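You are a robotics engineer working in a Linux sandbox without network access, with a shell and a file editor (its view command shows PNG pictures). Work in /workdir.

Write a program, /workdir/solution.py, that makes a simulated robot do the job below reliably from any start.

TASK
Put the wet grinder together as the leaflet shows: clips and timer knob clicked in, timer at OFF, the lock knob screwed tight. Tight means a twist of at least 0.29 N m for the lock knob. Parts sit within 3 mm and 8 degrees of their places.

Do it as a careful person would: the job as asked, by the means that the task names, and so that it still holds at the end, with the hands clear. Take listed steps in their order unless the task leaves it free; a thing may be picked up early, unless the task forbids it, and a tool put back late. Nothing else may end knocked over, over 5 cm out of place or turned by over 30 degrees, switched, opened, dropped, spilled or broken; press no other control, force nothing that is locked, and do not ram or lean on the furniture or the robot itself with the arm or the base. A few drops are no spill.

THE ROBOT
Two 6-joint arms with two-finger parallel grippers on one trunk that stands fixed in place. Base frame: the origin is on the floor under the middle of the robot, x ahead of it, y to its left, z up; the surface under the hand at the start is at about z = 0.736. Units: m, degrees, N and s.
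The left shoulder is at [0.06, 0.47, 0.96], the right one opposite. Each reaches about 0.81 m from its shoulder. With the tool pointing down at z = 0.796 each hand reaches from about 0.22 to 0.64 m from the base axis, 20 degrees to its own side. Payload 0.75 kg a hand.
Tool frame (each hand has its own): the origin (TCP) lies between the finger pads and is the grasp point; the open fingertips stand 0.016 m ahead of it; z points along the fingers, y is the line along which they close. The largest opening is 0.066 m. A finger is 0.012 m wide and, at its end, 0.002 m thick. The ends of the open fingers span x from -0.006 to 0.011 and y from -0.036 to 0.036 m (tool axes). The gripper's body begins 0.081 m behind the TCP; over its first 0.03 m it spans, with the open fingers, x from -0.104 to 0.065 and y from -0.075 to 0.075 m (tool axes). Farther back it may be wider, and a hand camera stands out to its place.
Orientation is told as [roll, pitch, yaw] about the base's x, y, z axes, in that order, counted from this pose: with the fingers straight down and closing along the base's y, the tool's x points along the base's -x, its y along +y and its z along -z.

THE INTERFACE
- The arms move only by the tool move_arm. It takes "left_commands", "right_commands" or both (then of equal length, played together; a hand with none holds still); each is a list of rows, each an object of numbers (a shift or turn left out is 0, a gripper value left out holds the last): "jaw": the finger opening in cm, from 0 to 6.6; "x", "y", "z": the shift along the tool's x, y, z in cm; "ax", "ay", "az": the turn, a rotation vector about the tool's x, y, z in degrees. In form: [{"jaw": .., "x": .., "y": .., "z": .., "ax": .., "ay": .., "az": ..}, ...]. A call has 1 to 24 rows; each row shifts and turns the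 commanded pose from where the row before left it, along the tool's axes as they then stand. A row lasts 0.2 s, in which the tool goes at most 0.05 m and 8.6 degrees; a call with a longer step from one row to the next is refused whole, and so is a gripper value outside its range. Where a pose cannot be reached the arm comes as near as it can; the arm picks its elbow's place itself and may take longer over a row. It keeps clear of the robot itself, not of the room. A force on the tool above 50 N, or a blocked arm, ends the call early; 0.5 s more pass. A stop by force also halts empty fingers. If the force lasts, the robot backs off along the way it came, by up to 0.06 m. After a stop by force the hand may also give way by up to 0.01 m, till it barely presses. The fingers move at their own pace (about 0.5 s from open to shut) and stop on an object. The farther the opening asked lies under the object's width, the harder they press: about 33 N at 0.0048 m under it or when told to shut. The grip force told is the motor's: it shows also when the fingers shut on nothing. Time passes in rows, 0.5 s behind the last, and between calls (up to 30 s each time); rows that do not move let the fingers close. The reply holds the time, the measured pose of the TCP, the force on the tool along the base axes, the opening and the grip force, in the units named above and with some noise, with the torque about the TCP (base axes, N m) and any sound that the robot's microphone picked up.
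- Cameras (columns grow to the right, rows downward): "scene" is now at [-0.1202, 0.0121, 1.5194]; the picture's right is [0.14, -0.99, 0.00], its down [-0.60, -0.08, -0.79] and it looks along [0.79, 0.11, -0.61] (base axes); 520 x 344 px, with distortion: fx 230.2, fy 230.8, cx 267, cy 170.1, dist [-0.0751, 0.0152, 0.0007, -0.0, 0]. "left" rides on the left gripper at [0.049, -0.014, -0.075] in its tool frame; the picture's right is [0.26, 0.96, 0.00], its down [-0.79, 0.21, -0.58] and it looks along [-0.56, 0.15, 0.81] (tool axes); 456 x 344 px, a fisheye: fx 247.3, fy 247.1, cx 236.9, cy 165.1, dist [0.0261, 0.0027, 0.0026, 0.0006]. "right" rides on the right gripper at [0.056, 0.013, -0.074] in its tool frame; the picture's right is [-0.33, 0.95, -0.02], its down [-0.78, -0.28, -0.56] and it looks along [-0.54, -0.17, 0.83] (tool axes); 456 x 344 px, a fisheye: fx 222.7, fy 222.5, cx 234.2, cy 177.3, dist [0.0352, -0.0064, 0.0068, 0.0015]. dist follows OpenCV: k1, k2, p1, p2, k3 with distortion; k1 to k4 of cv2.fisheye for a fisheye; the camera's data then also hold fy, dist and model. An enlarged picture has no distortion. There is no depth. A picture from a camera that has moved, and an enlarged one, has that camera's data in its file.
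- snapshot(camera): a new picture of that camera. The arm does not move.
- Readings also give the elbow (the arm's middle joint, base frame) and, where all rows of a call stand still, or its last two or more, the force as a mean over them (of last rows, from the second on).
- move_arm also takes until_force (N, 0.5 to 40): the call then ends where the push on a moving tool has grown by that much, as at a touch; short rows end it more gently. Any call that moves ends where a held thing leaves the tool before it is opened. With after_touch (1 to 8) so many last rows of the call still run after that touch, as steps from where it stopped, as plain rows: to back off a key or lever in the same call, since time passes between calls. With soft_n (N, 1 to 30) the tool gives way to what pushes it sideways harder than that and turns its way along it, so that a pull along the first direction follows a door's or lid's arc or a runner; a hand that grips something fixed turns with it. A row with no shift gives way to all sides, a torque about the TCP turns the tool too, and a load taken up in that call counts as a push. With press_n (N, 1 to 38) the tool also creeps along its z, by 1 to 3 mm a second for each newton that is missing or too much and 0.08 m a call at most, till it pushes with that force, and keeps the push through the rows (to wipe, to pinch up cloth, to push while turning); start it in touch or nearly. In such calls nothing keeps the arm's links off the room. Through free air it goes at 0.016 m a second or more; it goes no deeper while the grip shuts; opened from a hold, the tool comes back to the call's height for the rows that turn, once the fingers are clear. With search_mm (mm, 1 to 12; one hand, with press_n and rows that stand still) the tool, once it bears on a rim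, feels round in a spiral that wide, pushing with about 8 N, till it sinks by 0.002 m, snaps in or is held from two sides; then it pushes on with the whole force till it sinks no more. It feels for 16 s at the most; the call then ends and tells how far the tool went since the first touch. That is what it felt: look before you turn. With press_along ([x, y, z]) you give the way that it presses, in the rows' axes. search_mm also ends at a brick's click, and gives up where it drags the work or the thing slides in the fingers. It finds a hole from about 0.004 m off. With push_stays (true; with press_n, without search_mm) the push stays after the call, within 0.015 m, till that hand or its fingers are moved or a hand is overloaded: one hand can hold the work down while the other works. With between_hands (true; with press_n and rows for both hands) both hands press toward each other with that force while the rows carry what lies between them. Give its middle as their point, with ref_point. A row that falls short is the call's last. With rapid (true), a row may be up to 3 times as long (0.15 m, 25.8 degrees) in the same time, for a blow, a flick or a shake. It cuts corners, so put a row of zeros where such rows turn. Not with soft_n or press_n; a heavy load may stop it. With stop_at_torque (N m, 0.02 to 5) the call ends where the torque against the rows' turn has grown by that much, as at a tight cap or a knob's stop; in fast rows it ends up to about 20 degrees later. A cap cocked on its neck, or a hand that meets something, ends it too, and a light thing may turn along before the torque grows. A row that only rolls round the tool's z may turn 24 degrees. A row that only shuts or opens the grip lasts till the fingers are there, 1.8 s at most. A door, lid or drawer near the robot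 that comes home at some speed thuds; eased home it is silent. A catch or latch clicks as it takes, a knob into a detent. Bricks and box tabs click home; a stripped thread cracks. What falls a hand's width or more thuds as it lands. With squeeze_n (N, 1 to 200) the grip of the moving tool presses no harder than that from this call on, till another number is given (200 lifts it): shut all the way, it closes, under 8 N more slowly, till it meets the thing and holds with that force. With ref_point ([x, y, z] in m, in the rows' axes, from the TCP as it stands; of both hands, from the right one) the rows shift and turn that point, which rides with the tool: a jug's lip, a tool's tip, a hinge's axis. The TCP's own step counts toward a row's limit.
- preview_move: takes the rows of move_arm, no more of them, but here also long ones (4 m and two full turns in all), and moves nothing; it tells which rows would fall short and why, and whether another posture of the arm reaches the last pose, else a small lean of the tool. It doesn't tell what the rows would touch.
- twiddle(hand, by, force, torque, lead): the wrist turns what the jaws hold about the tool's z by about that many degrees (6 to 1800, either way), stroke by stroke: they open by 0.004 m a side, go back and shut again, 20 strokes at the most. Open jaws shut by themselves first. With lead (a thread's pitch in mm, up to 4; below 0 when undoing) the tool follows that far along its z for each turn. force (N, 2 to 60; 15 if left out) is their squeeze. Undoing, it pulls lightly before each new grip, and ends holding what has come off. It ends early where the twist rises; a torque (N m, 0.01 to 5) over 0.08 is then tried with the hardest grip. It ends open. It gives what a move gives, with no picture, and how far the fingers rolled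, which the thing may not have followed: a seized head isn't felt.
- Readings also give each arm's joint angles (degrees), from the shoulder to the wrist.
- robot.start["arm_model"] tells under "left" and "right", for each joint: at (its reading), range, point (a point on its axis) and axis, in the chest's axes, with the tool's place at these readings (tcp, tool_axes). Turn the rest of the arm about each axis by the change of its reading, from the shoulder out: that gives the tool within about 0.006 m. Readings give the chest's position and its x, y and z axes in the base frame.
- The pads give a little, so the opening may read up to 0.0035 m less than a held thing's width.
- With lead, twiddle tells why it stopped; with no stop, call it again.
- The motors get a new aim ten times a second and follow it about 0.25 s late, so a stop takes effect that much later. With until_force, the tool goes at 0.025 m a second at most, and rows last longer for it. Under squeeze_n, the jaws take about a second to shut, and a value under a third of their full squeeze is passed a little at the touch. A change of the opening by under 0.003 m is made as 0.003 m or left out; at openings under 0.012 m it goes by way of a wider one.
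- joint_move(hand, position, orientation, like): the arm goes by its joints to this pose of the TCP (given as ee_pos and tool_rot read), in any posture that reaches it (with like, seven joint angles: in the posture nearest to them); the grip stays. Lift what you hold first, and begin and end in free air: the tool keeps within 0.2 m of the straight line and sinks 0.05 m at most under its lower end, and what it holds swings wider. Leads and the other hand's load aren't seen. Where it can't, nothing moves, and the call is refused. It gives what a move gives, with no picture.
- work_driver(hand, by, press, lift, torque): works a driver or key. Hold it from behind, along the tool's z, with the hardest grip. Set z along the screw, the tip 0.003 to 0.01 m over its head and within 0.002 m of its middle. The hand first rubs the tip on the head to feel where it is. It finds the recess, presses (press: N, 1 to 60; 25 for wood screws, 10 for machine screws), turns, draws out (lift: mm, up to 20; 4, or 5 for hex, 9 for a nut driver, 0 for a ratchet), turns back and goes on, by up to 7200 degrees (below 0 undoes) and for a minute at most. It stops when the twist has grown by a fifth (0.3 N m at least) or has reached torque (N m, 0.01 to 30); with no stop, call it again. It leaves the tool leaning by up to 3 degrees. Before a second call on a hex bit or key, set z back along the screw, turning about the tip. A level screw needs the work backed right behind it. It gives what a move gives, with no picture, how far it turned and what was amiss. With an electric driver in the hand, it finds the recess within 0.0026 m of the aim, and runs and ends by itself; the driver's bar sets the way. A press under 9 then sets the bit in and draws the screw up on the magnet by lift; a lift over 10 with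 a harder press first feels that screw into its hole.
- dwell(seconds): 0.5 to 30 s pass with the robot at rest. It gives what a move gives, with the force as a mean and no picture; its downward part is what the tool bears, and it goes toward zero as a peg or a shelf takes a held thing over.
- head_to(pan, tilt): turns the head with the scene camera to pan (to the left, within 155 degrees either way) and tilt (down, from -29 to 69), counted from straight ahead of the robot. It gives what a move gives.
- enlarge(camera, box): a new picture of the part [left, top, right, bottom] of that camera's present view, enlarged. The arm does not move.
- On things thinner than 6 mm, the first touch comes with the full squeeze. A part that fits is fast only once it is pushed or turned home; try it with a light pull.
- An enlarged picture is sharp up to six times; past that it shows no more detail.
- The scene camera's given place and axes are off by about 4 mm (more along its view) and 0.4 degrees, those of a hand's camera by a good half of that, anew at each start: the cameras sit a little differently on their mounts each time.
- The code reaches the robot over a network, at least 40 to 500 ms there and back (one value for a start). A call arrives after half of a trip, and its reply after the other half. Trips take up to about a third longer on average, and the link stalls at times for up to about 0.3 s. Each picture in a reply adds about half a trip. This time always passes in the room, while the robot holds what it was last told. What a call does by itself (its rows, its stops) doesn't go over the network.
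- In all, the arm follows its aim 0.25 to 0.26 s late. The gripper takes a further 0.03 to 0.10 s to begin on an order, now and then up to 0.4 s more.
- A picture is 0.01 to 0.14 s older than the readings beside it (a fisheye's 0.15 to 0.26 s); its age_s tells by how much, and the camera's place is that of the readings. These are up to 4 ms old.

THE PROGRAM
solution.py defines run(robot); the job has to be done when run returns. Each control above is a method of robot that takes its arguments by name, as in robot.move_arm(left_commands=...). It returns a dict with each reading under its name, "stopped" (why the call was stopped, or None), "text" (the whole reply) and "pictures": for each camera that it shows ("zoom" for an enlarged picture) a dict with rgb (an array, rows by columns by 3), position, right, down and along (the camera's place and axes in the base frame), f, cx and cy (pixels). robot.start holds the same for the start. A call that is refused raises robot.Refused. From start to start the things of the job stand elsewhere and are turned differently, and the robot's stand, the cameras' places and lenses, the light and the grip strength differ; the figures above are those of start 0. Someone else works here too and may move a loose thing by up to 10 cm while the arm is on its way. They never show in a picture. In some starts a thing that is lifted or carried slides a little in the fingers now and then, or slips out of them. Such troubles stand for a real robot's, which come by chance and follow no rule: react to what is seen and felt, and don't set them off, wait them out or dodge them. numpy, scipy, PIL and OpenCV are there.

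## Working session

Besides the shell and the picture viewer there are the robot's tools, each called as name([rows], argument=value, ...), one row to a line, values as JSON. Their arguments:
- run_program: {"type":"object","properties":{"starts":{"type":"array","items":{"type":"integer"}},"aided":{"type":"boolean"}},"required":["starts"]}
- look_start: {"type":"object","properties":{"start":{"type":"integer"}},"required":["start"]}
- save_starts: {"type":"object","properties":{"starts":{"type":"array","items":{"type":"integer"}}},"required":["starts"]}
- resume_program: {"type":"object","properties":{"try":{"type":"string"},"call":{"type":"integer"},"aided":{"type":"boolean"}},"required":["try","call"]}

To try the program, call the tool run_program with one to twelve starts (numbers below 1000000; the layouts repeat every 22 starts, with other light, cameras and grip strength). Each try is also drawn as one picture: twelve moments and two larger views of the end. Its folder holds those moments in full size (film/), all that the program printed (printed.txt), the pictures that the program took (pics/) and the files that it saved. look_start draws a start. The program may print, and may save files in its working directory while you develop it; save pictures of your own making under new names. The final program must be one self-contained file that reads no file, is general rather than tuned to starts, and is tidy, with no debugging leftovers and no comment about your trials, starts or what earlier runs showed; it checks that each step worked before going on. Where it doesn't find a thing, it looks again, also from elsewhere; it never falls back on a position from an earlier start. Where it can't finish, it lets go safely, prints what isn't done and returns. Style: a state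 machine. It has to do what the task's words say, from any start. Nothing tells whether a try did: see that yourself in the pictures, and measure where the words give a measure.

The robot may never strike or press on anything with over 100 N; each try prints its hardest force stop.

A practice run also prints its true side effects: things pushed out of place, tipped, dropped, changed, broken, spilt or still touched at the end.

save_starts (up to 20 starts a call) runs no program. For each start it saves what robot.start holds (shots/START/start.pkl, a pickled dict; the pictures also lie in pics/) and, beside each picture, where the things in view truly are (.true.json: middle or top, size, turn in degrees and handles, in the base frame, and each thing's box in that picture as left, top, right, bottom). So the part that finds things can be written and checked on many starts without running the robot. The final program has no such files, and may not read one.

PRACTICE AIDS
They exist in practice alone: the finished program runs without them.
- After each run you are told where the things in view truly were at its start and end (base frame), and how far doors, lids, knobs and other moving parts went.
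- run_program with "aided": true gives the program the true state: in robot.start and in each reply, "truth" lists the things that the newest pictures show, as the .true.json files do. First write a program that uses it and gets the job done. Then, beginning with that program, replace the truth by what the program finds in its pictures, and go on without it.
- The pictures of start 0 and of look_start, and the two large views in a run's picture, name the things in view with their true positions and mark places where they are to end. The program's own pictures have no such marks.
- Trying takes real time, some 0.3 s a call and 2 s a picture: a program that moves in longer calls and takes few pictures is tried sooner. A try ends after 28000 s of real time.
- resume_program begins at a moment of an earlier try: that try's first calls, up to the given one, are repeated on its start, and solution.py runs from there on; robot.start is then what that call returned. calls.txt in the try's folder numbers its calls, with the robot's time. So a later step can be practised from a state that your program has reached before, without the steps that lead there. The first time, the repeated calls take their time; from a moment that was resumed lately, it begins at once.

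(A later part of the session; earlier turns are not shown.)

```bash
cd /workdir && ls src && wc -l src/* && cat src/50_scene.py
```

```text
10_geometry.py
20_models.py
30_vision.py
40_arm.py
50_scene.py
60_planner.py
70_job.py
   282 src/10_geometry.py
   199 src/20_models.py
   402 src/30_vision.py
   317 src/40_arm.py
   446 src/50_scene.py
   457 src/60_planner.py
   695 src/70_job.py
  2798 total


# ---------------------------------------------------------------- finding things

CELL = 4 * MM
GRID = np.stack(np.meshgrid(np.arange(0.18, 0.92, CELL), np.arange(-0.64, 0.64, CELL), 0.0, indexing="ij"), -1)[:, :, 0]
CUBE = np.array([(x, y, z) for x in (-1, 1) for y in (-1, 1) for z in (-1, 1)])


class Palette:
    """Sorts colours by their log ratios of red and of blue to green."""
    NAMES = ("wood", "table", "grey", "yellow", "red", "blue", "green")

    def __init__(self):
        self.centres = np.array([(0.23, -0.45), (-0.16, -0.16), (0.03, -0.08), (0.27, -1.15), (0.85, -0.25),
                                 (-0.42, 0.38), (-0.46, -0.55)])
        self.widths = np.array([(0.07, 0.1), (0.06, 0.08), (0.06, 0.08), (0.1, 0.3), (0.25, 0.3), (0.2, 0.2), (0.15, 0.15)])
        self.wood_light = 165.0

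    def classify(self, rgb):
        tone = np.log(rgb + 5)
        hue = tone[..., [0, 2]] - tone[..., 1:2]
        odds = np.exp(-0.5 * (((hue[..., None, :] - self.centres) / self.widths) ** 2).sum(-1)) / self.widths.prod(1)
        return hue, odds / (odds.sum(-1, keepdims=True) + 1e-9)

    def adapt(self, rgb):
        """Takes on the light and the colour cast of a picture of the table."""
        rgb = rgb[rgb.max(-1) > 70]
        for _ in range(3):
            hue, shares = self.classify(rgb)
            for k in range(3):
                self.centres[k] = np.average(hue, axis=0, weights=shares[:, k] + 1e-9)
        self.wood_light = np.average(rgb.max(-1), weights=shares[:, 0] + 1e-9)

    def share(self, colour, rgb):
        if colour == "glare":
            return rgb[..., :2].min(-1) > 235
        shares = self.classify(rgb)[1]
        low, high = {"dark": (-1, 0.55), "grey": (0.2, 1.1), "white": (0.62, 9)}.get(colour, (None, None))
        if low is None:
            return shares[..., self.NAMES.index(colour)]
        light = rgb.max(-1) / self.wood_light
        return shares[..., 2] * np.clip(0.5 + 4 * np.minimum(light - low, high - light), 0, 1)


class Eye:
    """A camera that takes whole and enlarged pictures."""

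    def __init__(self, robot, name, camera):
        self.robot, self.name, self.camera = robot, name, camera
        self.lens = View(robot.start["pictures"][name], camera)
        self.palette = Palette()

    def whole(self):
        return View(self.robot.snapshot(camera=self.name)["pictures"][self.name], self.camera)

    def zoom(self, points):
        uv = self.lens.project(points)
        low = np.clip(uv.min(0), 0, self.lens.size - 30)
        high = np.clip(uv.max(0), low + 30, self.lens.size)
        reply = self.robot.enlarge(camera=self.name, box=np.r_[low, high].tolist())
        return View(reply["pictures"]["zoom"], self.camera)

    def close_up(self, point, radius):
        return self.zoom(point + radius * (CUBE * [1, 1, 0]) @ self.camera.world[:3, :3].T)


class Scene:
    """Where the table, the boards and the parts are."""

    def __init__(self, robot, belief, arms):
        self.robot, self.belief, self.arms = robot, belief, arms
        self.parts = [Part(kind) for kind in catalogue() for _ in range(max(1, len(kind.seats)))]
        self.base, self.drum, self.cradle = (self.named(name)[0] for name in ("base", "drum", "cradle"))
        self.table = Body(Shape(box(100, 1200, -900, 900, -200, 0, drawn=False)))
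        belief.put(self.table, None, pose((0, 0, 0.74)), spread((0, 0, 8), 0))
        self.deck = Body(DECK)
        self.boards = []
        self.helper = None  # the arm that holds the work down while the other works
        self.sides = {arm: self.table.at + (0.57, arm.sign * 0.29, 0) for arm in arms}
        self.front = None  # the table's near edge, as a line that gives x for y
        self.palette = Palette()
        self.head = Eye(robot, "scene", Frame())
        self.eyes = {arm: Eye(robot, arm.side, arm.camera) for arm in arms}

    def named(self, name):
        return [part for part in self.parts if part.name == name]

    def known(self, *without):
        return [part for part in self.parts if part.found and part not in without]

    def screens(self):
        """All that can stand in the way of a look."""
        return self.known() + [body for arm in self.arms for body in arm.fingers]

    def obstacles(self, *without):
        hand = [self.helper.palm, *self.helper.fingers] if self.helper else []
        return self.known(*without) + self.boards + [self.table, self.deck] + hand

    def in_drum(self, point):
        return self.drum.done and np.linalg.norm((point - self.drum.at) * FLAT) < 0.09

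    def supports(self, part):
        """What the part can lie on, from the table up, each with its height."""
        tops = [(self.table, 0)] + [(board, BOARD) for board in self.boards]
        tops += [(body, TOPS[body.name]) for body in self.known(part) if body.name in TOPS]
        return sorted(((body, body.point(top * MM * UP)[2]) for body, top in tops), key=lambda support: support[1])

    def ground(self, points, part=None, brink=3 * MM):
        """The points let down onto what is under them, or onto a board whose edge is nearer than the brink."""
        points = np.array(points, float)
        for body, height in self.supports(part):
            margin = brink if body in self.boards else 3 * MM
            points[body.distance(points * FLAT + (height - 4 * MM) * UP, margin + MM) < margin, 2] = height
        return points

    def grounded(self, part, T, eye):
        """A pose moved along the line of sight onto the highest support that is then under it."""
        middle, bottom = apply(T, part.shape.middle), apply(T, part.cloud())[:, 2].min()
        for _, height in self.supports(part)[::-1]:
            shift = (middle - eye) * (height - bottom) / (middle - eye)[2]
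            if abs(self.ground([middle + shift], part, min(part.shape.half[:2].min(), 0.02))[0, 2] - height) < MM:
                break
        return shifted(T, shift)

    # the table and the boards

    def overview(self):
        return self.head.zoom(GRID[[0, -1]][:, [0, 160, -1]].reshape(-1, 3) + (self.table.at[2] + 0.02) * UP)

    def survey(self, pan):
        """Finds the base, which tells the table's height and the size of the parts, and then all else."""
        self.robot.head_to(pan=pan, tilt=47)
        told = camera_pose(self.robot.snapshot(camera="scene")["pictures"]["scene"])
        self.belief.put(self.head.camera, None, told, spread(5, 0.4))
        wide = self.overview()
        self.palette.adapt(sample(wide.rgb, wide.project(self.ground(GRID[30:140, 40:-40]))))
        self.map_table(wide)
        for wanted in ([self.base], self.parts):
            self.search(self.head, wide, wanted)
            if not self.base.found:
                raise Trouble("the base is not to be seen")
            self.map_table(wide)

    def map_table(self, view):
        level = GRID + self.table.at[2] * UP
        rgb = sample(view.rgb, view.project(level))
        green = self.palette.share("table", rgb) > 0.5
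        green &= rgb[..., 1] > 0.62 * np.median(rgb[green, 1])
        green = cv2.morphologyEx(green.astype(np.uint8), cv2.MORPH_OPEN, np.ones((2, 7)))
        self.table_area = cv2.fillConvexPoly(0 * green, cv2.convexHull(cv2.findNonZero(green)), 1) > 0
        y, x = GRID[0, 60:-60, 1], GRID[self.table_area.argmax(0)[60:-60], 0, 0]
        self.front = np.polyfit(y, x, 1)

        wood = self.palette.share("wood", sample(view.rgb, view.project(level + BOARD * MM * UP))) > 0.5
        wood[wood] = view.unhidden(level[wood] + BOARD * MM * UP, [self.base] * self.base.found)
        wood = cv2.morphologyEx((wood & self.table_area).astype(np.uint8), cv2.MORPH_OPEN, np.ones((3, 3)))
        _, patches = cv2.connectedComponents(wood)
        wood &= np.bincount(patches.ravel())[patches] > 24
        self.boards = []
        for side in (-1, 1):
            cells = GRID[(wood > 0) & (side * (GRID[..., 1] - self.corridor(wood)) > 0)]
            if len(cells) > 300:
                corners = cv2.boxPoints(cv2.minAreaRect(np.float32(cells[:, :2] / MM)))
                shape = Shape(Block([(x, y, z) for x, y in corners for z in (-100, BOARD)], drawn=False))
                self.boards.append(Body(shape, parent=self.table))

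    @staticmethod
    def corridor(wood):
        """The y that parts the wood into a left and a right board."""
        y, split = GRID[wood > 0, 1], 0.0
        for _ in range(5):
            if y.min() < split < y.max():
                split = (np.percentile(y[y < split], 90) + np.percentile(y[y > split], 10)) / 2
        return split

    # parts

    def unexplained(self, part, view):
        """The ground's cells, and those in front of which is something unknown and not much larger than the part."""
        ground = self.ground(GRID, part) + 3 * MM * UP
        rgb = sample(view.rgb, view.project(ground))
        strange = self.palette.share("wood", rgb) + self.palette.share("table", rgb) < 0.7
        strange[strange] = view.unhidden(ground[strange], self.screens())
        low = ground[..., 2] < self.table.at[2] + 0.015
        if part.shape.reach < 0.12:
            large = cv2.blur(np.float32(strange & low), (20, 20)) > 0.85
            strange &= cv2.dilate(np.uint8(large), np.ones((23, 23))) == 0
        return ground, strange & self.table_area & (part.handled | low)

    def candidates(self, part, view):
        """Spots of the ground, best first, over which a patch has the part's colour and size."""
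        ground, strange = self.unexplained(part, view)
        share = self.palette.share(part.kind.colour, sample(view.rgb, view.project(ground))) * strange
        width = np.sqrt(part.shape.half[0] * part.shape.half[1]) / CELL
        patch = cv2.GaussianBlur(share, (0, 0), 0.6 * width) - 0.8 * cv2.GaussianBlur(share, (0, 0), 1.5 * width)
        peaks = (patch == cv2.dilate(patch, np.ones((5, 5)))) & (patch > max(0.03, 0.2 * patch.max()))
        spots = ground[peaks][np.argsort(-patch[peaks])[:9 if part.kind.tint < 0.2 else 5]] - 3 * MM * UP
        sight = view.camera.at - spots
        return spots + sight * [1, 1, 0] / sight[:, 2:] * min(part.shape.half.min(), BASE_TOP * MM)

    def guesses(self, part, view, spot):
        """Poses near a spot, best first, in which the part's outline meets edges."""
        pixel, reach, scored = view.pixel_size(spot), part.shape.reach, []
        blur = float(np.clip(round(0.03 * reach / pixel), 1, 5))
        leans = [np.eye(3)] + [turn(angle * DEG) for turn in (rot_x, rot_y) for angle in (-16, 16) if self.in_drum(spot)]
        sizes = (0.965, 1.035, 1) if part is self.base else (1,)
        for size, rest in [(size, lean @ rest) for size in sizes for lean in leans for rest in part.kind.rests]:
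            part.parent, part.scale = None, size * self.belief.scale
            for yaw in np.arange(0, part.kind.period(rest), 6 if reach > 0.08 else 12):
                part.T = part.resting(spot, rot_z(yaw * DEG) @ rest)
                _, uv, normals = view.outline(part, self.known(), 2 * blur + 1)
                if len(uv) > 10:
                    shift, score = view.best_shift(uv, normals, int((8 * MM + 0.4 * reach) / pixel), blur)
                    moved = view.project(part.middle + np.diag([MM, MM, 0]))
                    by = np.linalg.solve((moved[:2] - moved[2]).T / MM, shift)
                    scored.append((score, shifted(part.T, np.r_[by, 0])))
        best = []
        for score, T in sorted(scored, key=lambda entry: -entry[0]):
            if all(np.linalg.norm(difference(T, other)[3:]) > 40 * DEG for other in best):
                best.append(T)
        return [self.grounded(part, T, view.camera.at) for T in best[:2 + len(leans)]]

    def try_pose(self, part, view, T):
        """Fits the part from a pose on the ground; gives how well edges and colour bear it out."""
        radius = part.shape.half[:2].min() * 0.8 if part.last_seen and part.shape.reach < 0.08 else 6 * MM
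        around = self.ground(apply(T, part.shape.middle) + radius * CUBE, part)[:, 2]
        uneven = np.ptp(around) > MM or self.in_drum(T[:3, 3])
        rise = 6 if uneven else 1.5 if part.name == "stone" else 0.4
        tilt = 10 if uneven and part.last_seen else 0.3
        self.belief.put(part, self.table, inverse(self.table.T) @ T, spread((20, 20, rise), (tilt, tilt, 15)))
        match, = self.belief.fit([(view, part)], self.screens(), (9, 6, 4, 3, 2)[2 * (part.shape.reach < 0.08):])
        fitting = min(self.tinted(part, view) / part.kind.tint, self.apart(part, view) / 0.4)
        hidden = len(view.outline(part)[0]) - match.count
        if part is self.base and not self.stub_shows(view):
            fitting = min(fitting, 0.6)
        refuted = sum(np.linalg.norm(point - part.at) < 6 * MM for point in part.last_seen)
        score = match.score * match.count / (match.count + 4 + 0.3 * hidden) * min(1.0, fitting) * 0.85 ** refuted
        return 0.0 if self.implausible(part) or score > 0.4 and self.bared(part, view) > 0.42 else score

    def implausible(self, part):
        """Whether a part would be inside another, or high over the table though no hand has lifted it."""
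        points = apply(part.world, part.cloud())
        aloft = not part.handled and points[:, 2].min() > self.table.at[2] + 0.05
        return aloft or any(other.distance(part.middle[None], MM)[0] < -2 * MM or (other.distance(points, MM) < MM).mean() > 0.7
                            for other in self.known(part))

    def tinted(self, part, view, *also):
        """The share of the part that shows in its colour."""
        rgb = view.colours(part, self.screens())
        return sum(self.palette.share(colour, rgb).sum() for colour in (part.kind.colour, *also)) / (len(rgb) + 1)

    def stub_shows(self, view):
        """Whether the base has its dark timer stub where its pose would put it."""
        inner, outer = (np.median(sample(view.rgb, view.project(self.base.point(MM * (STUB + r * Round.spokes(1, 0.3))))))
                        for r in (4.5, 11))
        return inner < 0.7 * outer

    def apart(self, part, view):
        """The share of the ground around a part that shows bare, as it does not around a picture of the part."""
        ring = self.ground(part.middle + (part.shape.reach + 4 * MM) * Round.spokes(1, 0.15), part)
        ring = ring[view.unhidden(ring + MM * UP, self.screens() + [part])]
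        rgb = sample(view.rgb, view.project(ring))
        bare = self.palette.share("wood", rgb) + self.palette.share("table", rgb)
        return np.maximum(bare, ring[:, 2] > self.table.at[2] + 0.02).sum() / (len(ring) + 0.1)

    def trial(self, part, view, T):
        """The score and the pose that a fit from a pose would give."""
        memory = self.belief.remember()
        result = self.try_pose(part, view, T), view, part.world
        self.belief.recall(memory)
        return result

    @staticmethod
    def rivals(part, view, T):
        """Turned or shifted poses that are easily mistaken for a given one."""
        angles = [a for a in (-12, 12, 90, 180, 270) if abs(a) < part.kind.period(np.eye(3))]
        pivots = [apply(T, part.shape.middle), T[:3, 3]][:1 + (np.linalg.norm(part.shape.middle[:2]) > MM)]
        aside = 0.1 * part.shape.reach * unit((T[:3, 3] - view.camera.at) * FLAT)
        return [about(pivot, rot_z(a * DEG)) @ T for pivot in pivots for a in angles] + [shifted(T, s * aside) for s in (-1, 1)]

    def search(self, eye, wide, wanted):
        """Looks for those of the wanted parts that are missing."""
        ground = self.ground(GRID[self.table_area][::3])
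        self.palette = eye.palette = Palette()
        self.palette.adapt(sample(wide.rgb, wide.project(ground[wide.shows(wide.project(ground))])))
        views = []
        for part in sorted((p for p in wanted if not p.found), key=lambda p: -p.shape.reach):
            part.found = bool(part.lost_at_seat and self.in_seat(part, eye) or self.on_ground(part, eye, wide, views))

    def on_ground(self, part, eye, wide, views):
        """Whether a missing part shows lying somewhere. The close-ups that this takes are added to the views."""
        best, reach = (0, None, None), part.shape.reach
        for spot in self.candidates(part, wide):
            middle = spot + part.shape.half[2] * UP
            radius = max(1.15 * reach, reach + 0.02, 0.15 * np.linalg.norm(middle - eye.camera.at))
            view = next((v for v, r in views if r < 1.4 * radius
                         and v.shows(v.project(middle), 1.1 * reach / v.pixel_size(middle))), None)
            if view is None:
                view = eye.close_up(middle, radius)
                views.append((view, radius))
            best = max([best] + [self.trial(part, view, T) for T in self.guesses(part, view, spot)], key=first)
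            if best[0] > 0.55:
                break
        before = 0.25
        while best[0] > before + 0.03:
            before, view, T = best
            best = max([best] + [self.trial(part, view, rival) for rival in self.rivals(part, view, T)], key=first)
        score, view, T = best
        found = score > (0.68 if part is self.base else 0.44)
        if found:
            self.try_pose(part, view, self.grounded(part, T, view.camera.at))
            self.read_mark(part, view)
            note("found", part.name, float(score), float(self.bared(part, view)), part.at)
        return found

    def in_seat(self, part, eye):
        """Whether a part shows in its seat."""
        memory, self.palette = self.belief.remember(), eye.palette
        self.belief.put(part, part.seat.parent, part.seat.T, spread((2, 2, 3), 3))
        if eye.lens.shows(eye.lens.project(part.middle)):
            view = eye.close_up(part.middle, part.shape.reach + 0.04)
            match = self.belief.observe(view, [part], self.screens(), []).get(part)
            note("in seat", part.name, match and match.score, self.tinted(part, view), self.bared(part, view))
            if match and match.score > 0.4 and self.tinted(part, view) > part.kind.tint and self.bared(part, view) < 0.34:
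                return True
        self.belief.recall(memory)
        return False

    def bared(self, part, view):
        """How clearly the edges show that the part should hide."""
        others, scores = [body for body in self.screens() if body is not part], []
        for body in self.known(part):
            points, uv, normals = view.outline(body, others)
            scores += list(view.agreement(uv, normals)[part.hides(body.point(points), view.camera.at)]) if len(uv) else []
        return sum(scores) / (len(scores) + 30)

    def hiding_places(self, part):
        """Where the hands should look for a part that the head does not see."""
        top = self.base.point(BASE_TOP * MM * UP)
        places = part.last_seen[-1:] + part.last_seen[:-1][:1]
        for arm, side in self.sides.items():
            places += [top + (x, arm.sign * 0.06, 0) for x in (0.06, -0.06)] + [side + (x, 0, 0) for x in (0.15, -0.1)]
        return self.ground(places)

    def read_mark(self, part, view):
        """Turns the timer knob round if its white mark shows on the other half of its fin."""
        if part.name == "timer knob":
            points = part.point(np.array([(s * x, y, 24.6) for s in (1, -1) for y in (-1.5, 0, 1.5) for x in range(5, 12)]) * MM)
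            if view.unhidden(points, self.screens()).all() and unit(part.local(view.camera.at))[2] > 0.4:
                ahead, behind = sample(view.rgb, view.project(points))[:, 1].reshape(2, 3, -1).mean(2).max(1)
                if behind > 1.3 * ahead:
                    part.T = part.T @ pose(R=rot_z(np.pi))

    # looking from a hand

    def calibrate_camera(self, arm):
        """Finds how the camera sits on its hand from where it shows the fingers."""
        view = self.eyes[arm].lens
        start = self.belief.sweep(view, arm.fingers, arm.fingers)
        self.belief.fit([(view, finger) for finger in arm.fingers], arm.fingers, (6, 4, 3, 2, 1.5), start)

    def look(self, arm, lead=(), view=None):
        """Updates the belief from a picture of a hand's camera; gives the parts that are not where they were expected."""
        view, self.palette = view or self.eyes[arm].whole(), self.eyes[arm].palette
        groups = [[part for part in lead if (part is arm.held) == held] for held in (False, True)]
        bodies = [self.drum] if arm.held is self.drum else self.known()  # glimpses through the drum's bore mislead
        amiss = self.amiss(view, self.belief.observe(view, bodies, self.screens(), groups))
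        for part in set(lead) - set(amiss):
            self.read_mark(part, view)
        return amiss

    def watch(self, arm):
        """Sees from the head where a hand has a part that blocks its own camera's view."""
        view = self.head.close_up(arm.held.at - 0.06 * UP, 0.27)
        self.belief.observe(view, [arm.held, self.base], self.screens() + [arm.palm], [[arm.held]])

    def inspect(self, arm, part, *beside):
        """Looks at a part that may have been nudged or lie tilted; tells whether it is there."""
        view, memory, results = self.eyes[arm].whole(), self.belief.remember(), []
        for handicap, doubt in ((0, spread((1, 1, 0.2), (0.2, 0.2, 2))), (0.15, spread((5, 5, 3), (12, 12, 8)))):
            self.belief.recall(memory)
            self.belief.loosen(part, doubt)
            there = (self.base if part.done else part) not in self.look(arm, [part, *beside], view)
            score = Match(view, part, self.screens(), 1).score - handicap
            results.append((there and (score > 0.35 or not handicap), score, self.belief.remember()))
            if part.done or score > 0.6:
                break
        there, _, memory = max(results, key=lambda result: result[:2])
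        self.belief.recall(memory)
        return there

    def inspect_held(self, arm, view):
        """Sees how a part lies in the fingers, where it may have slid down or turned; gives the parts that are amiss."""
        part, memory, results = arm.held, self.belief.remember(), []
        tiny = part.name == "clip"  # too little of it shows to tell much
        usual = spread((0.8, 0.2, 0.6), 1) if tiny else spread((1.2, 0.2, 1.2), (1, 4, 1))
        for handicap, drop, doubt in ((0, 0, usual), (0.15, 4.5, usual), (0.18, 9, usual), (0.2, 0, spread((5, 0.3, 5), (4, 15, 4)))):
            self.belief.recall(memory)
            arm.grip.T = start = shifted(arm.grip.T, -drop * MM * arm.hand.world[2, :3] * [1, 0, 1])
            self.belief.loosen(arm.grip, doubt)
            amiss = self.look(arm, (part, part.seat.parent), view)
            strayed = np.linalg.norm(difference(arm.grip.T, start)[:3]) / max(doubt[0], 1.2 * MM)
            merit = Match(view, part, self.screens(), 1).score + view.purity(part, arm.fingers) - 0.04 * strayed ** 2
            results.append((part not in amiss, merit - handicap * (1 + tiny), amiss, self.belief.remember()))
            if results[-1][1] > 1.45:
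                break
        note("held", np.array([result[1] for result in results]) * 100)
        *_, amiss, memory = max(results, key=lambda result: result[:2])
        self.belief.recall(memory)
        return amiss

    def amiss(self, view, matches):
        built = {part: match.count * (match.score - SEEN) for part, match in matches.items() if part.done and part.name != "stone"}
        turned = self.cradle in built and matches[self.cradle].count * (matches[self.cradle].score - 0.42) < -25
        amiss = [self.base] * int(sum(built.values()) < -8 or turned)
        grips = [arm.grip for arm in self.arms]
        colourless = [part for part in self.named("clip") if part in matches and part.parent not in grips
                      and self.tinted(part, view, "wood", "glare") < 0.45]
        return amiss + [part for part, match in matches.items() if not part.done and (match.score < SEEN or part in colourless)]

    def check_base(self):
        """Looks whether the base has moved, and finds it again if it has."""
        view = self.head.close_up(self.base.middle, 0.3)
        built, memory, fits = [part for part in self.parts if part.done], self.belief.remember(), []
        for shift, turn in ((0.5, 0.3), (15, 4), (45, 10)):
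            self.belief.recall(memory)
            self.belief.loosen(self.base, spread((shift, shift, 0), (0, 0, turn)))
            matches = self.belief.observe(view, built, self.screens(), [])
            fits.append((sum(match.count * match.score for match in matches.values()) - shift, self.belief.remember()))
            if self.base in matches and matches[self.base].score > 0.7:
                break
        self.belief.recall(max(fits, key=first)[1])
        if self.cradle in matches:
            self.check_cradle(view)

    def check_cradle(self, view):
        """Finds how far the cradle is turned on the shaft."""
        cradle, screens = self.cradle, self.screens() + [arm.palm for arm in self.arms]
        start, fits = cradle.T, [(0.25, cradle.T)]
        for angle in range(-90, 90, 3):
            cradle.T = start @ pose(R=rot_z(angle * DEG))
            _, uv, normals = view.outline(cradle, screens)
            fits.append((view.agreement(uv, normals, 1).sum() / (len(uv) + 20) + 0.05 * (angle == 0), cradle.T))
        cradle.T = max(fits, key=first)[1]
        self.belief.loosen(cradle, spread(0, (0, 0, 3 * (cradle.T is not start))))
```

```bash
cd /workdir && sed -n 1,330p src/70_job.py
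```

```text
# ---------------------------------------------------------------- the job

PATIENCE = 10  # setbacks allowed for one part
TIGHT = 0.29  # N m: the twist that the lock knob needs
FULL_SQUEEZE = 200


def note(*words):
    pass


class Job:
    """A state machine: each state is a method that does one step, checks it and returns the next state."""

    def __init__(self, robot):
        self.robot = robot
        self.belief, self.ear = Belief(), Ear()
        self.arms = [Arm(robot, side, self.belief, self.ear) for side in ("left", "right")]
        self.scene = Scene(robot, self.belief, self.arms)
        self.planner = Planner(self.scene)
        self.todo = self.scene.parts[1:]
        self.stage = self.survey  # the state from which the work is taken up again after a setback
        self.arm = self.plan = None
        self.bearing = None  # the pose of the hand that was chosen for setting the held part down
        self.spin = 0.0  # the turn that the cradle or the lock knob is to get
        self.setbacks = self.rounds = self.presses = self.catches = self.pulls = self.retries = 0

    @property
    def part(self):
        return self.todo[0]

    def run(self, state=None):
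        state = state or self.survey
        while state and self.setbacks < PATIENCE + 7:
            try:
                state = self.step(state)
            except (Trouble, self.robot.Refused) as trouble:
                print(trouble)
                self.setbacks += 1
                state = self.recover if self.setbacks < PATIENCE + 4 else self.give_up
        print("Not put on: " + ", ".join(part.name for part in self.todo) if self.todo else "The grinder is put together.")

    def step(self, state):
        return state()

    # moves and looks that several states use

    @staticmethod
    def home(arm):
        return tool_pose((0.25, arm.sign * 0.44, 1.08), 0, 0)

    def nearer(self, point):
        return self.arms[int(point[1] < self.scene.base.at[1])]

    def use(self, arm):
        """Only one arm is over the table at a time."""
        if self.arm not in (None, arm):
            self.travel(self.home(self.arm), lift=HOVER)
            self.arm.jump(self.arm.joints(self.home(self.arm)))
        self.arm = arm

    def travel(self, goal, jaw=None, lift=0.0):
        way = self.planner.route(self.arm, goal, self.arm.width if jaw is None else jaw, lift)
        self.arm.follow(np.vstack([way, way[-1:]]), jaw=jaw, jaw_row=len(way) // 2)

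    def rise(self, by=HOVER, **how):
        self.arm.slide(self.arm.above(self.arm.hand.world, by), **how)

    def look(self, *lead, view=None):
        """Looks from the working hand; tells whether the first of the given parts is where it was expected."""
        amiss = self.scene.look(self.arm, lead, view)
        return not any((self.scene.base if part.done else part) in amiss for part in lead[:1])

    def peer(self, target, distance, turn=0, tilt=5, spin=0):
        """Turns the working hand's camera on a place; tells whether the arm could."""
        arm, camera = self.arm, self.arm.camera.T
        R = tool_pose(target, heading_of(target - arm.root[:3, 3]) + turn * DEG, tilt * DEG)[:3, :3] @ rot_z(spin * DEG)
        goal = arm.leaned(pose(target - R @ (camera[:3, 3] + distance * camera[:3, 2]), R), 35 * DEG)
        free = leeway(arm.joints(goal)) > 0 and crowding(arm, goal, WIDEST, self.scene.obstacles()) == 0
        if free:
            self.travel(goal, jaw=WIDEST)
        return free

    def miss(self, goal):
        """Where the fingertips are against where a pose would have them."""
        return apply(self.arm.hand.world, FINGERTIP) - apply(goal, FINGERTIP)

    def settle(self, goal, tolerance=1.3 * MM, tries=3):
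        for _ in range(tries):
            aim = self.arm.spared(goal)
            turn = np.linalg.norm(difference(aim, self.arm.hand.world)[3:])
            if np.linalg.norm(self.miss(aim) * [1, 1, 0.5]) < tolerance and turn < DEG:
                return
            self.correct(aim)

    def correct(self, goal):
        self.travel(goal) if self.arm.load > LIGHT or self.arm.q[2] < 44 * DEG else self.arm.slide(goal)

    def jolt(self):
        """After a touch, the base may have slid, and the cradle turned if the hand is near it."""
        self.belief.loosen(self.scene.base, spread((1, 1, 0), (0, 0, 0.4)))
        if self.scene.cradle.done and np.linalg.norm((self.arm.hand.at - self.scene.base.at) * FLAT) < 0.095:
            self.belief.loosen(self.scene.cradle, spread((0.3, 0.3, 0), (0.3, 0.3, 5)))

    def close_on(self, plan, squeeze=FULL_SQUEEZE, gap=PICK_GAP):
        """Comes down on a part from above, after a last look, and shuts the fingers on it."""
        self.use(plan.arm)
        arm, part = plan.arm, plan.part
        clear = apply(part.world, part.cloud())[:, 2].max() + 12 * MM - apply(plan.hand, FINGERTIP)[2]
        for height in sorted({max(clear, HOVER), np.clip(clear, HOVER, 50 * MM)}, reverse=True):
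            self.travel(plan.over(height), jaw=plan.width + gap)
            if not self.scene.inspect(arm, part):
                part.lose()
                raise Trouble(f"the {part.name} is not where it was")
            if (np.abs(difference(part.world @ plan.grip, plan.hand)) > spread(30, (8, 8, 25))).any():
                raise Trouble(f"the {part.name} lies another way")
        self.settle(plan.over(HOVER), 4 * MM, 1)
        arm.slide(plan.over(0.5 * MM))
        self.grasp(plan, squeeze)

    def grasp(self, plan, squeeze):
        arm, part, goal = plan.arm, plan.part, plan.over(0)
        threaded = part.name == "lock knob" and part.seated()
        tolerance = (2.5 if threaded else 1.5) * MM
        self.settle(goal, tolerance, 2)
        note("at grip", self.miss(goal) / MM)
        if np.linalg.norm(self.miss(goal)) < 3 * tolerance:
            arm.set_jaw(0, squeeze_n=squeeze)
            note("width", arm.width / MM, plan.width / MM)
            if -5 * MM < arm.width - plan.width < (1.5 + 0.3 * self.setbacks) * MM:
                return
            part.lose()
        raise Trouble(f"the fingers did not get hold of the {part.name}")

    def check_held(self):
        if abs(self.arm.width - self.plan.width) > 6 * MM:
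            self.arm.held, self.stage = None, self.choose
            self.part.lose()
            raise Trouble(f"the {self.part.name} has slipped out of the fingers")

    def look_at_held(self):
        """Sees where the grinder stands and how the part lies in the fingers; tells whether that could be made out."""
        arm, part, scene = self.arm, self.part, self.scene
        self.check_held()
        view = scene.eyes[arm].whole()
        amiss = scene.inspect_held(arm, view)
        if scene.base in amiss:
            scene.check_base()
            amiss = scene.look(arm, (part, part.seat.parent), view)
        if part.name == "clip" and part not in amiss:
            self.belief.loosen(arm.grip, spread((0.5, 0.1, 0.5), (0.3, 1, 0.3)))
            self.look(scene.cradle, view=scene.eyes[arm].close_up(part.middle, 0.035))
        if part is scene.drum and part not in amiss:
            scene.watch(arm)
        return part not in amiss

    def destination(self):
        """Where the held part is to go, a little aside after a failed try."""
        tries = self.setbacks + self.catches
        return shifted(self.part.goal, 0.9 * MM * rot_z(2.4 * tries)[0] * (tries > 1))

    def placing(self, where):
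        """The hand's pose, with the least turn from the chosen one, that brings the held part to a pose."""
        poses = where @ self.part.sized(self.part.kind.alike) @ self.arm.hand.seen_from(self.part)
        return self.arm.leaned(poses[np.argmax((poses[:, :3, :3] * self.bearing[:3, :3]).sum((1, 2)))], 33 * DEG)

    def let_go(self, place):
        """Leaves the held part at a place and looks whether it stays there."""
        arm, part = self.arm, self.part
        play, proud = (1.5, part.kind.proud) if place is part.seat else (20, 0)
        offset = np.clip(part.offset(place), -spread((play, play, 0), (0, 0, 180)), spread((play, play, proud), (0, 0, 180)))
        doubt = spread((1.5, 0.5, 0.7), 1) if part.name == "clip" and proud else spread((1.5, 1.5, 0.2 + proud / 5), (0.5, 0.5, 2))
        self.belief.put(part, place.parent, nudged(place.T, offset), doubt)
        poised = part.name == "clip" and place is part.seat and not self.ear.snapped  # the least move of the hand may upset it
        if part.mass < HEAVY and not poised:
            arm.relax()
        arm.held, self.stage, opening = None, self.choose, self.plan.width + RELEASE_GAP
        arm.set_jaw(opening) if part.mass < SLIGHT else arm.follow(arm.q[None], jaw=opening, free=False)
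        self.jolt()
        for _ in range(2):
            self.rise()
            if self.scene.inspect(arm, part, place.parent):
                return
        part.lose()

    def skittish(self):
        """Whether the held part is light and goes onto the cradle, which turns away if it is touched amiss."""
        return self.part.kind.on == "cradle" and self.arm.load < LIGHT

    def lower(self, goal, room, step):
        """Lowers the held part to a pose; tells whether it got there.

        Where it catches, a weighty part is wiggled, and a light one is raised and tried a little aside.
        """
        arm, part, aim = self.arm, self.part, goal
        outside = part.offset(part.seat)[2] > part.entry - 3 * MM
        for attempt in range(3 if arm.load > LIGHT else 1 if self.skittish() and outside else 7):
            height = self.miss(goal)[2]
            if attempt and arm.load > LIGHT:
                aim = shifted(aim, -0.6 * np.clip(self.miss(goal) * FLAT, -3 * MM, 3 * MM))
                touching, radius = shifted(aim, (height - MM) * UP), 1.2 * MM * attempt
                arm.push(np.array([arm.joints(arm.swayed(touching, radius * way)) for way in Round.spokes(1, 0.8)]), -UP)
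            elif attempt:
                aim = shifted(goal, 1.5 * MM * rot_z(2.4 * attempt)[0])
                arm.push(arm.line(shifted(aim, (height + 5 * MM) * UP), 3 * MM), 0)
            arm.push(arm.line(shifted(aim, -2 * MM * UP), step), -2 * UP)
            note("insert", attempt, self.miss(goal) / MM, arm.force)
            if self.miss(goal)[2] < room or self.ear.snapped:
                return True
        return False

    def snug(self, goal):
        """Draws a clip in its slot toward its stone, since farther out it would topple into the drum."""
        arm, inward = self.arm, -self.part.seat.world[:3, 0]
        for force in (1, 3, 5):
            if not self.ear.snapped and (self.miss(goal) @ inward < 0.3 * MM or self.miss(goal)[2] > 2.5 * MM):
                arm.push(arm.line(shifted(goal, (inward - UP) * MM), MM), force * inward - (1.5 + 0.4 * force) * UP)
                note("snug", force, self.miss(goal) @ inward / MM, self.miss(goal) / MM, arm.force)

    def skew(self):
        """How far the cradle is turned from where the leaflet shows it."""
        return self.scene.cradle.offset(self.scene.cradle.seat)[5]

    def swing(self, start, angle):
        """Postures that take the hand from a pose round the shaft."""
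        hub = self.scene.base.point(SHAFT_TIP * MM * UP)
        shares = eased(int(abs(angle) / (7 * DEG)) + 3)
        return np.array([self.arm.joints(about(hub, rot_z(share * angle)) @ start) for share in shares])

    def touch(self, goal):
        """Brings the shut fingertips down onto what they meet in a pose."""
        over = self.arm.above(goal, 10 * MM)
        self.travel(over, jaw=0)
        self.settle(over)
        self.arm.push(self.arm.line(shifted(goal, -5 * MM * UP), 5 * MM), -4 * UP)

    def press(self, goal, most=46):
        """Presses down harder and harder till something snaps.

        The hand works against its own sliding, and urges a clip toward its stone so that it does not topple.
        """
        arm, before, slid = self.arm, 4, np.zeros(3)
        inward, touched = -self.part.seat.world[:3, 0] * (self.part.name == "clip"), self.miss(goal)
        for force in (force for force in (14, 21, 27, 32, 37, 42, 46) if force <= most):
            q = arm.joints(shifted(goal, self.miss(goal)[2] * UP))
            q[1:3] = arm.q[1:3]
            urge = 0.07 * force * inward - np.clip(1.5 * slid / MM, -5, 5)
            arm.push(np.array([q, q]), np.outer([(before + force) / 2, force], -UP) + urge)
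            before, slid = force, (self.miss(goal) - touched) * FLAT
            note("press", force, self.miss(goal) / MM, arm.force, slid / MM, float(slid @ inward / MM))
            strained = arm.aim is None or np.linalg.norm(arm.force) > 44 and not self.scene.helper
            if self.ear.snapped or strained or slid @ inward < -3 * MM or np.linalg.norm(self.miss(goal)) > 9 * MM:
                break
        arm.relax()

    def dismiss_helper(self):
        helper = self.scene.helper
        if helper:
            self.use(helper)
            self.scene.helper = None
            helper.relax()
            self.rise(jaw=0.04, jaw_row=2, free=False)
            self.jolt()
            self.look(self.scene.cradle)

    # states: getting ready

    def survey(self):
        for arm in self.arms:
            self.scene.calibrate_camera(arm)
            arm.jump(arm.joints(self.home(arm)))
        self.scene.survey(pan=2 * self.setbacks * (-1) ** self.setbacks)
        self.planner.uneven = [stone.at for stone in self.scene.named("stone")]
        return self.calibrate

    def calibrate(self):
        """Learns how each hand truly stands against its readings from looks at the things on the table."""
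        scene, self.stage = self.scene, self.calibrate
        for arm in self.arms:
            self.use(arm)
            near = np.mean([p.at for p in scene.known(scene.base) if arm.sign * p.at[1] > 0] or [scene.sides[arm]], axis=0)
            top = scene.base.point(BASE_TOP * MM * UP)
            for view in ((near, 0.33, 0, -10), (near, 0.3, 50, 20, 70), (near, 0.3, -50, 20, -70), (top, 0.32, 0, 10)):
                if self.peer(*view):
                    self.look()
        return self.pull_base

    def pull_base(self):
        """Draws the base by its shaft toward the table's edge, where the hands can reach down into the drum."""
        base, self.stage = self.scene.base, self.pull_base
        shift = self.planner.base_shift(0.012 * (self.pulls > 0)) if self.pulls < 6 else None
        plan = shift is not None and self.planner.pulling(shift, self.arm)
        if not plan:
            self.setbacks, self.stage = 0, self.choose
            return self.choose
        self.pulls += 1
        self.close_on(plan, gap=2 * PICK_GAP)
        arm, before = self.arm, base.at
        self.tow(plan, shift)
        arm.set_jaw(plan.width + 2 * PICK_GAP)
        self.jolt()
        arm.slide(shifted(arm.hand.world, 0.02 * UP - 0.07 * arm.hand.world[:3, 2]), 25 * MM)
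        if not self.look(base):
            raise Trouble("the base has not followed the hand")
        self.pulls += 3 * (np.linalg.norm(base.at - before) < 10 * MM)
        return self.pull_base

    def tow(self, plan, shift):
        """Draws the base step by step; where it lags behind, harder and with a little lift."""
        arm, base, reach, extra = self.arm, self.scene.base, 25 * MM, np.zeros(3)
        for k in range(7):
            step = shift * min(1, reach / np.linalg.norm(shift))
            before, way = arm.tip(arm.hand.world), self.planner.towing(arm, step)
            if len(way) < 4:
                return
            arm.push(way, 12 * unit(step) + extra + max(extra @ unit(step), 0) * UP, gentle=True)
            note("force", arm.force, arm.q / DEG)
            arm.relax()
            after, lost = arm.tip(arm.hand.world), arm.width < plan.width - 5 * MM
            moved, lag = (after - before) * FLAT, (arm.tip(arm.pose_at(way[-1])) - after) * FLAT
            reach, extra = 25 * MM + np.linalg.norm(moved), np.clip(extra + 0.35 * lag / MM, -6, 6)
            base.T = shifted(base.T, moved / (1 + lost))
            self.belief.loosen(base, spread([4, 4, 0] + lost * np.abs(moved) / (3 * MM), (0, 0, 4)))
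            self.look(base)
            note("pulled", arm.side, step / MM, moved / MM, extra, yaw_of(base.world) / DEG)
            shift = self.planner.base_shift(0.008)
            if shift is None or lost or k and np.linalg.norm(moved) < 3 * MM:
                return
```

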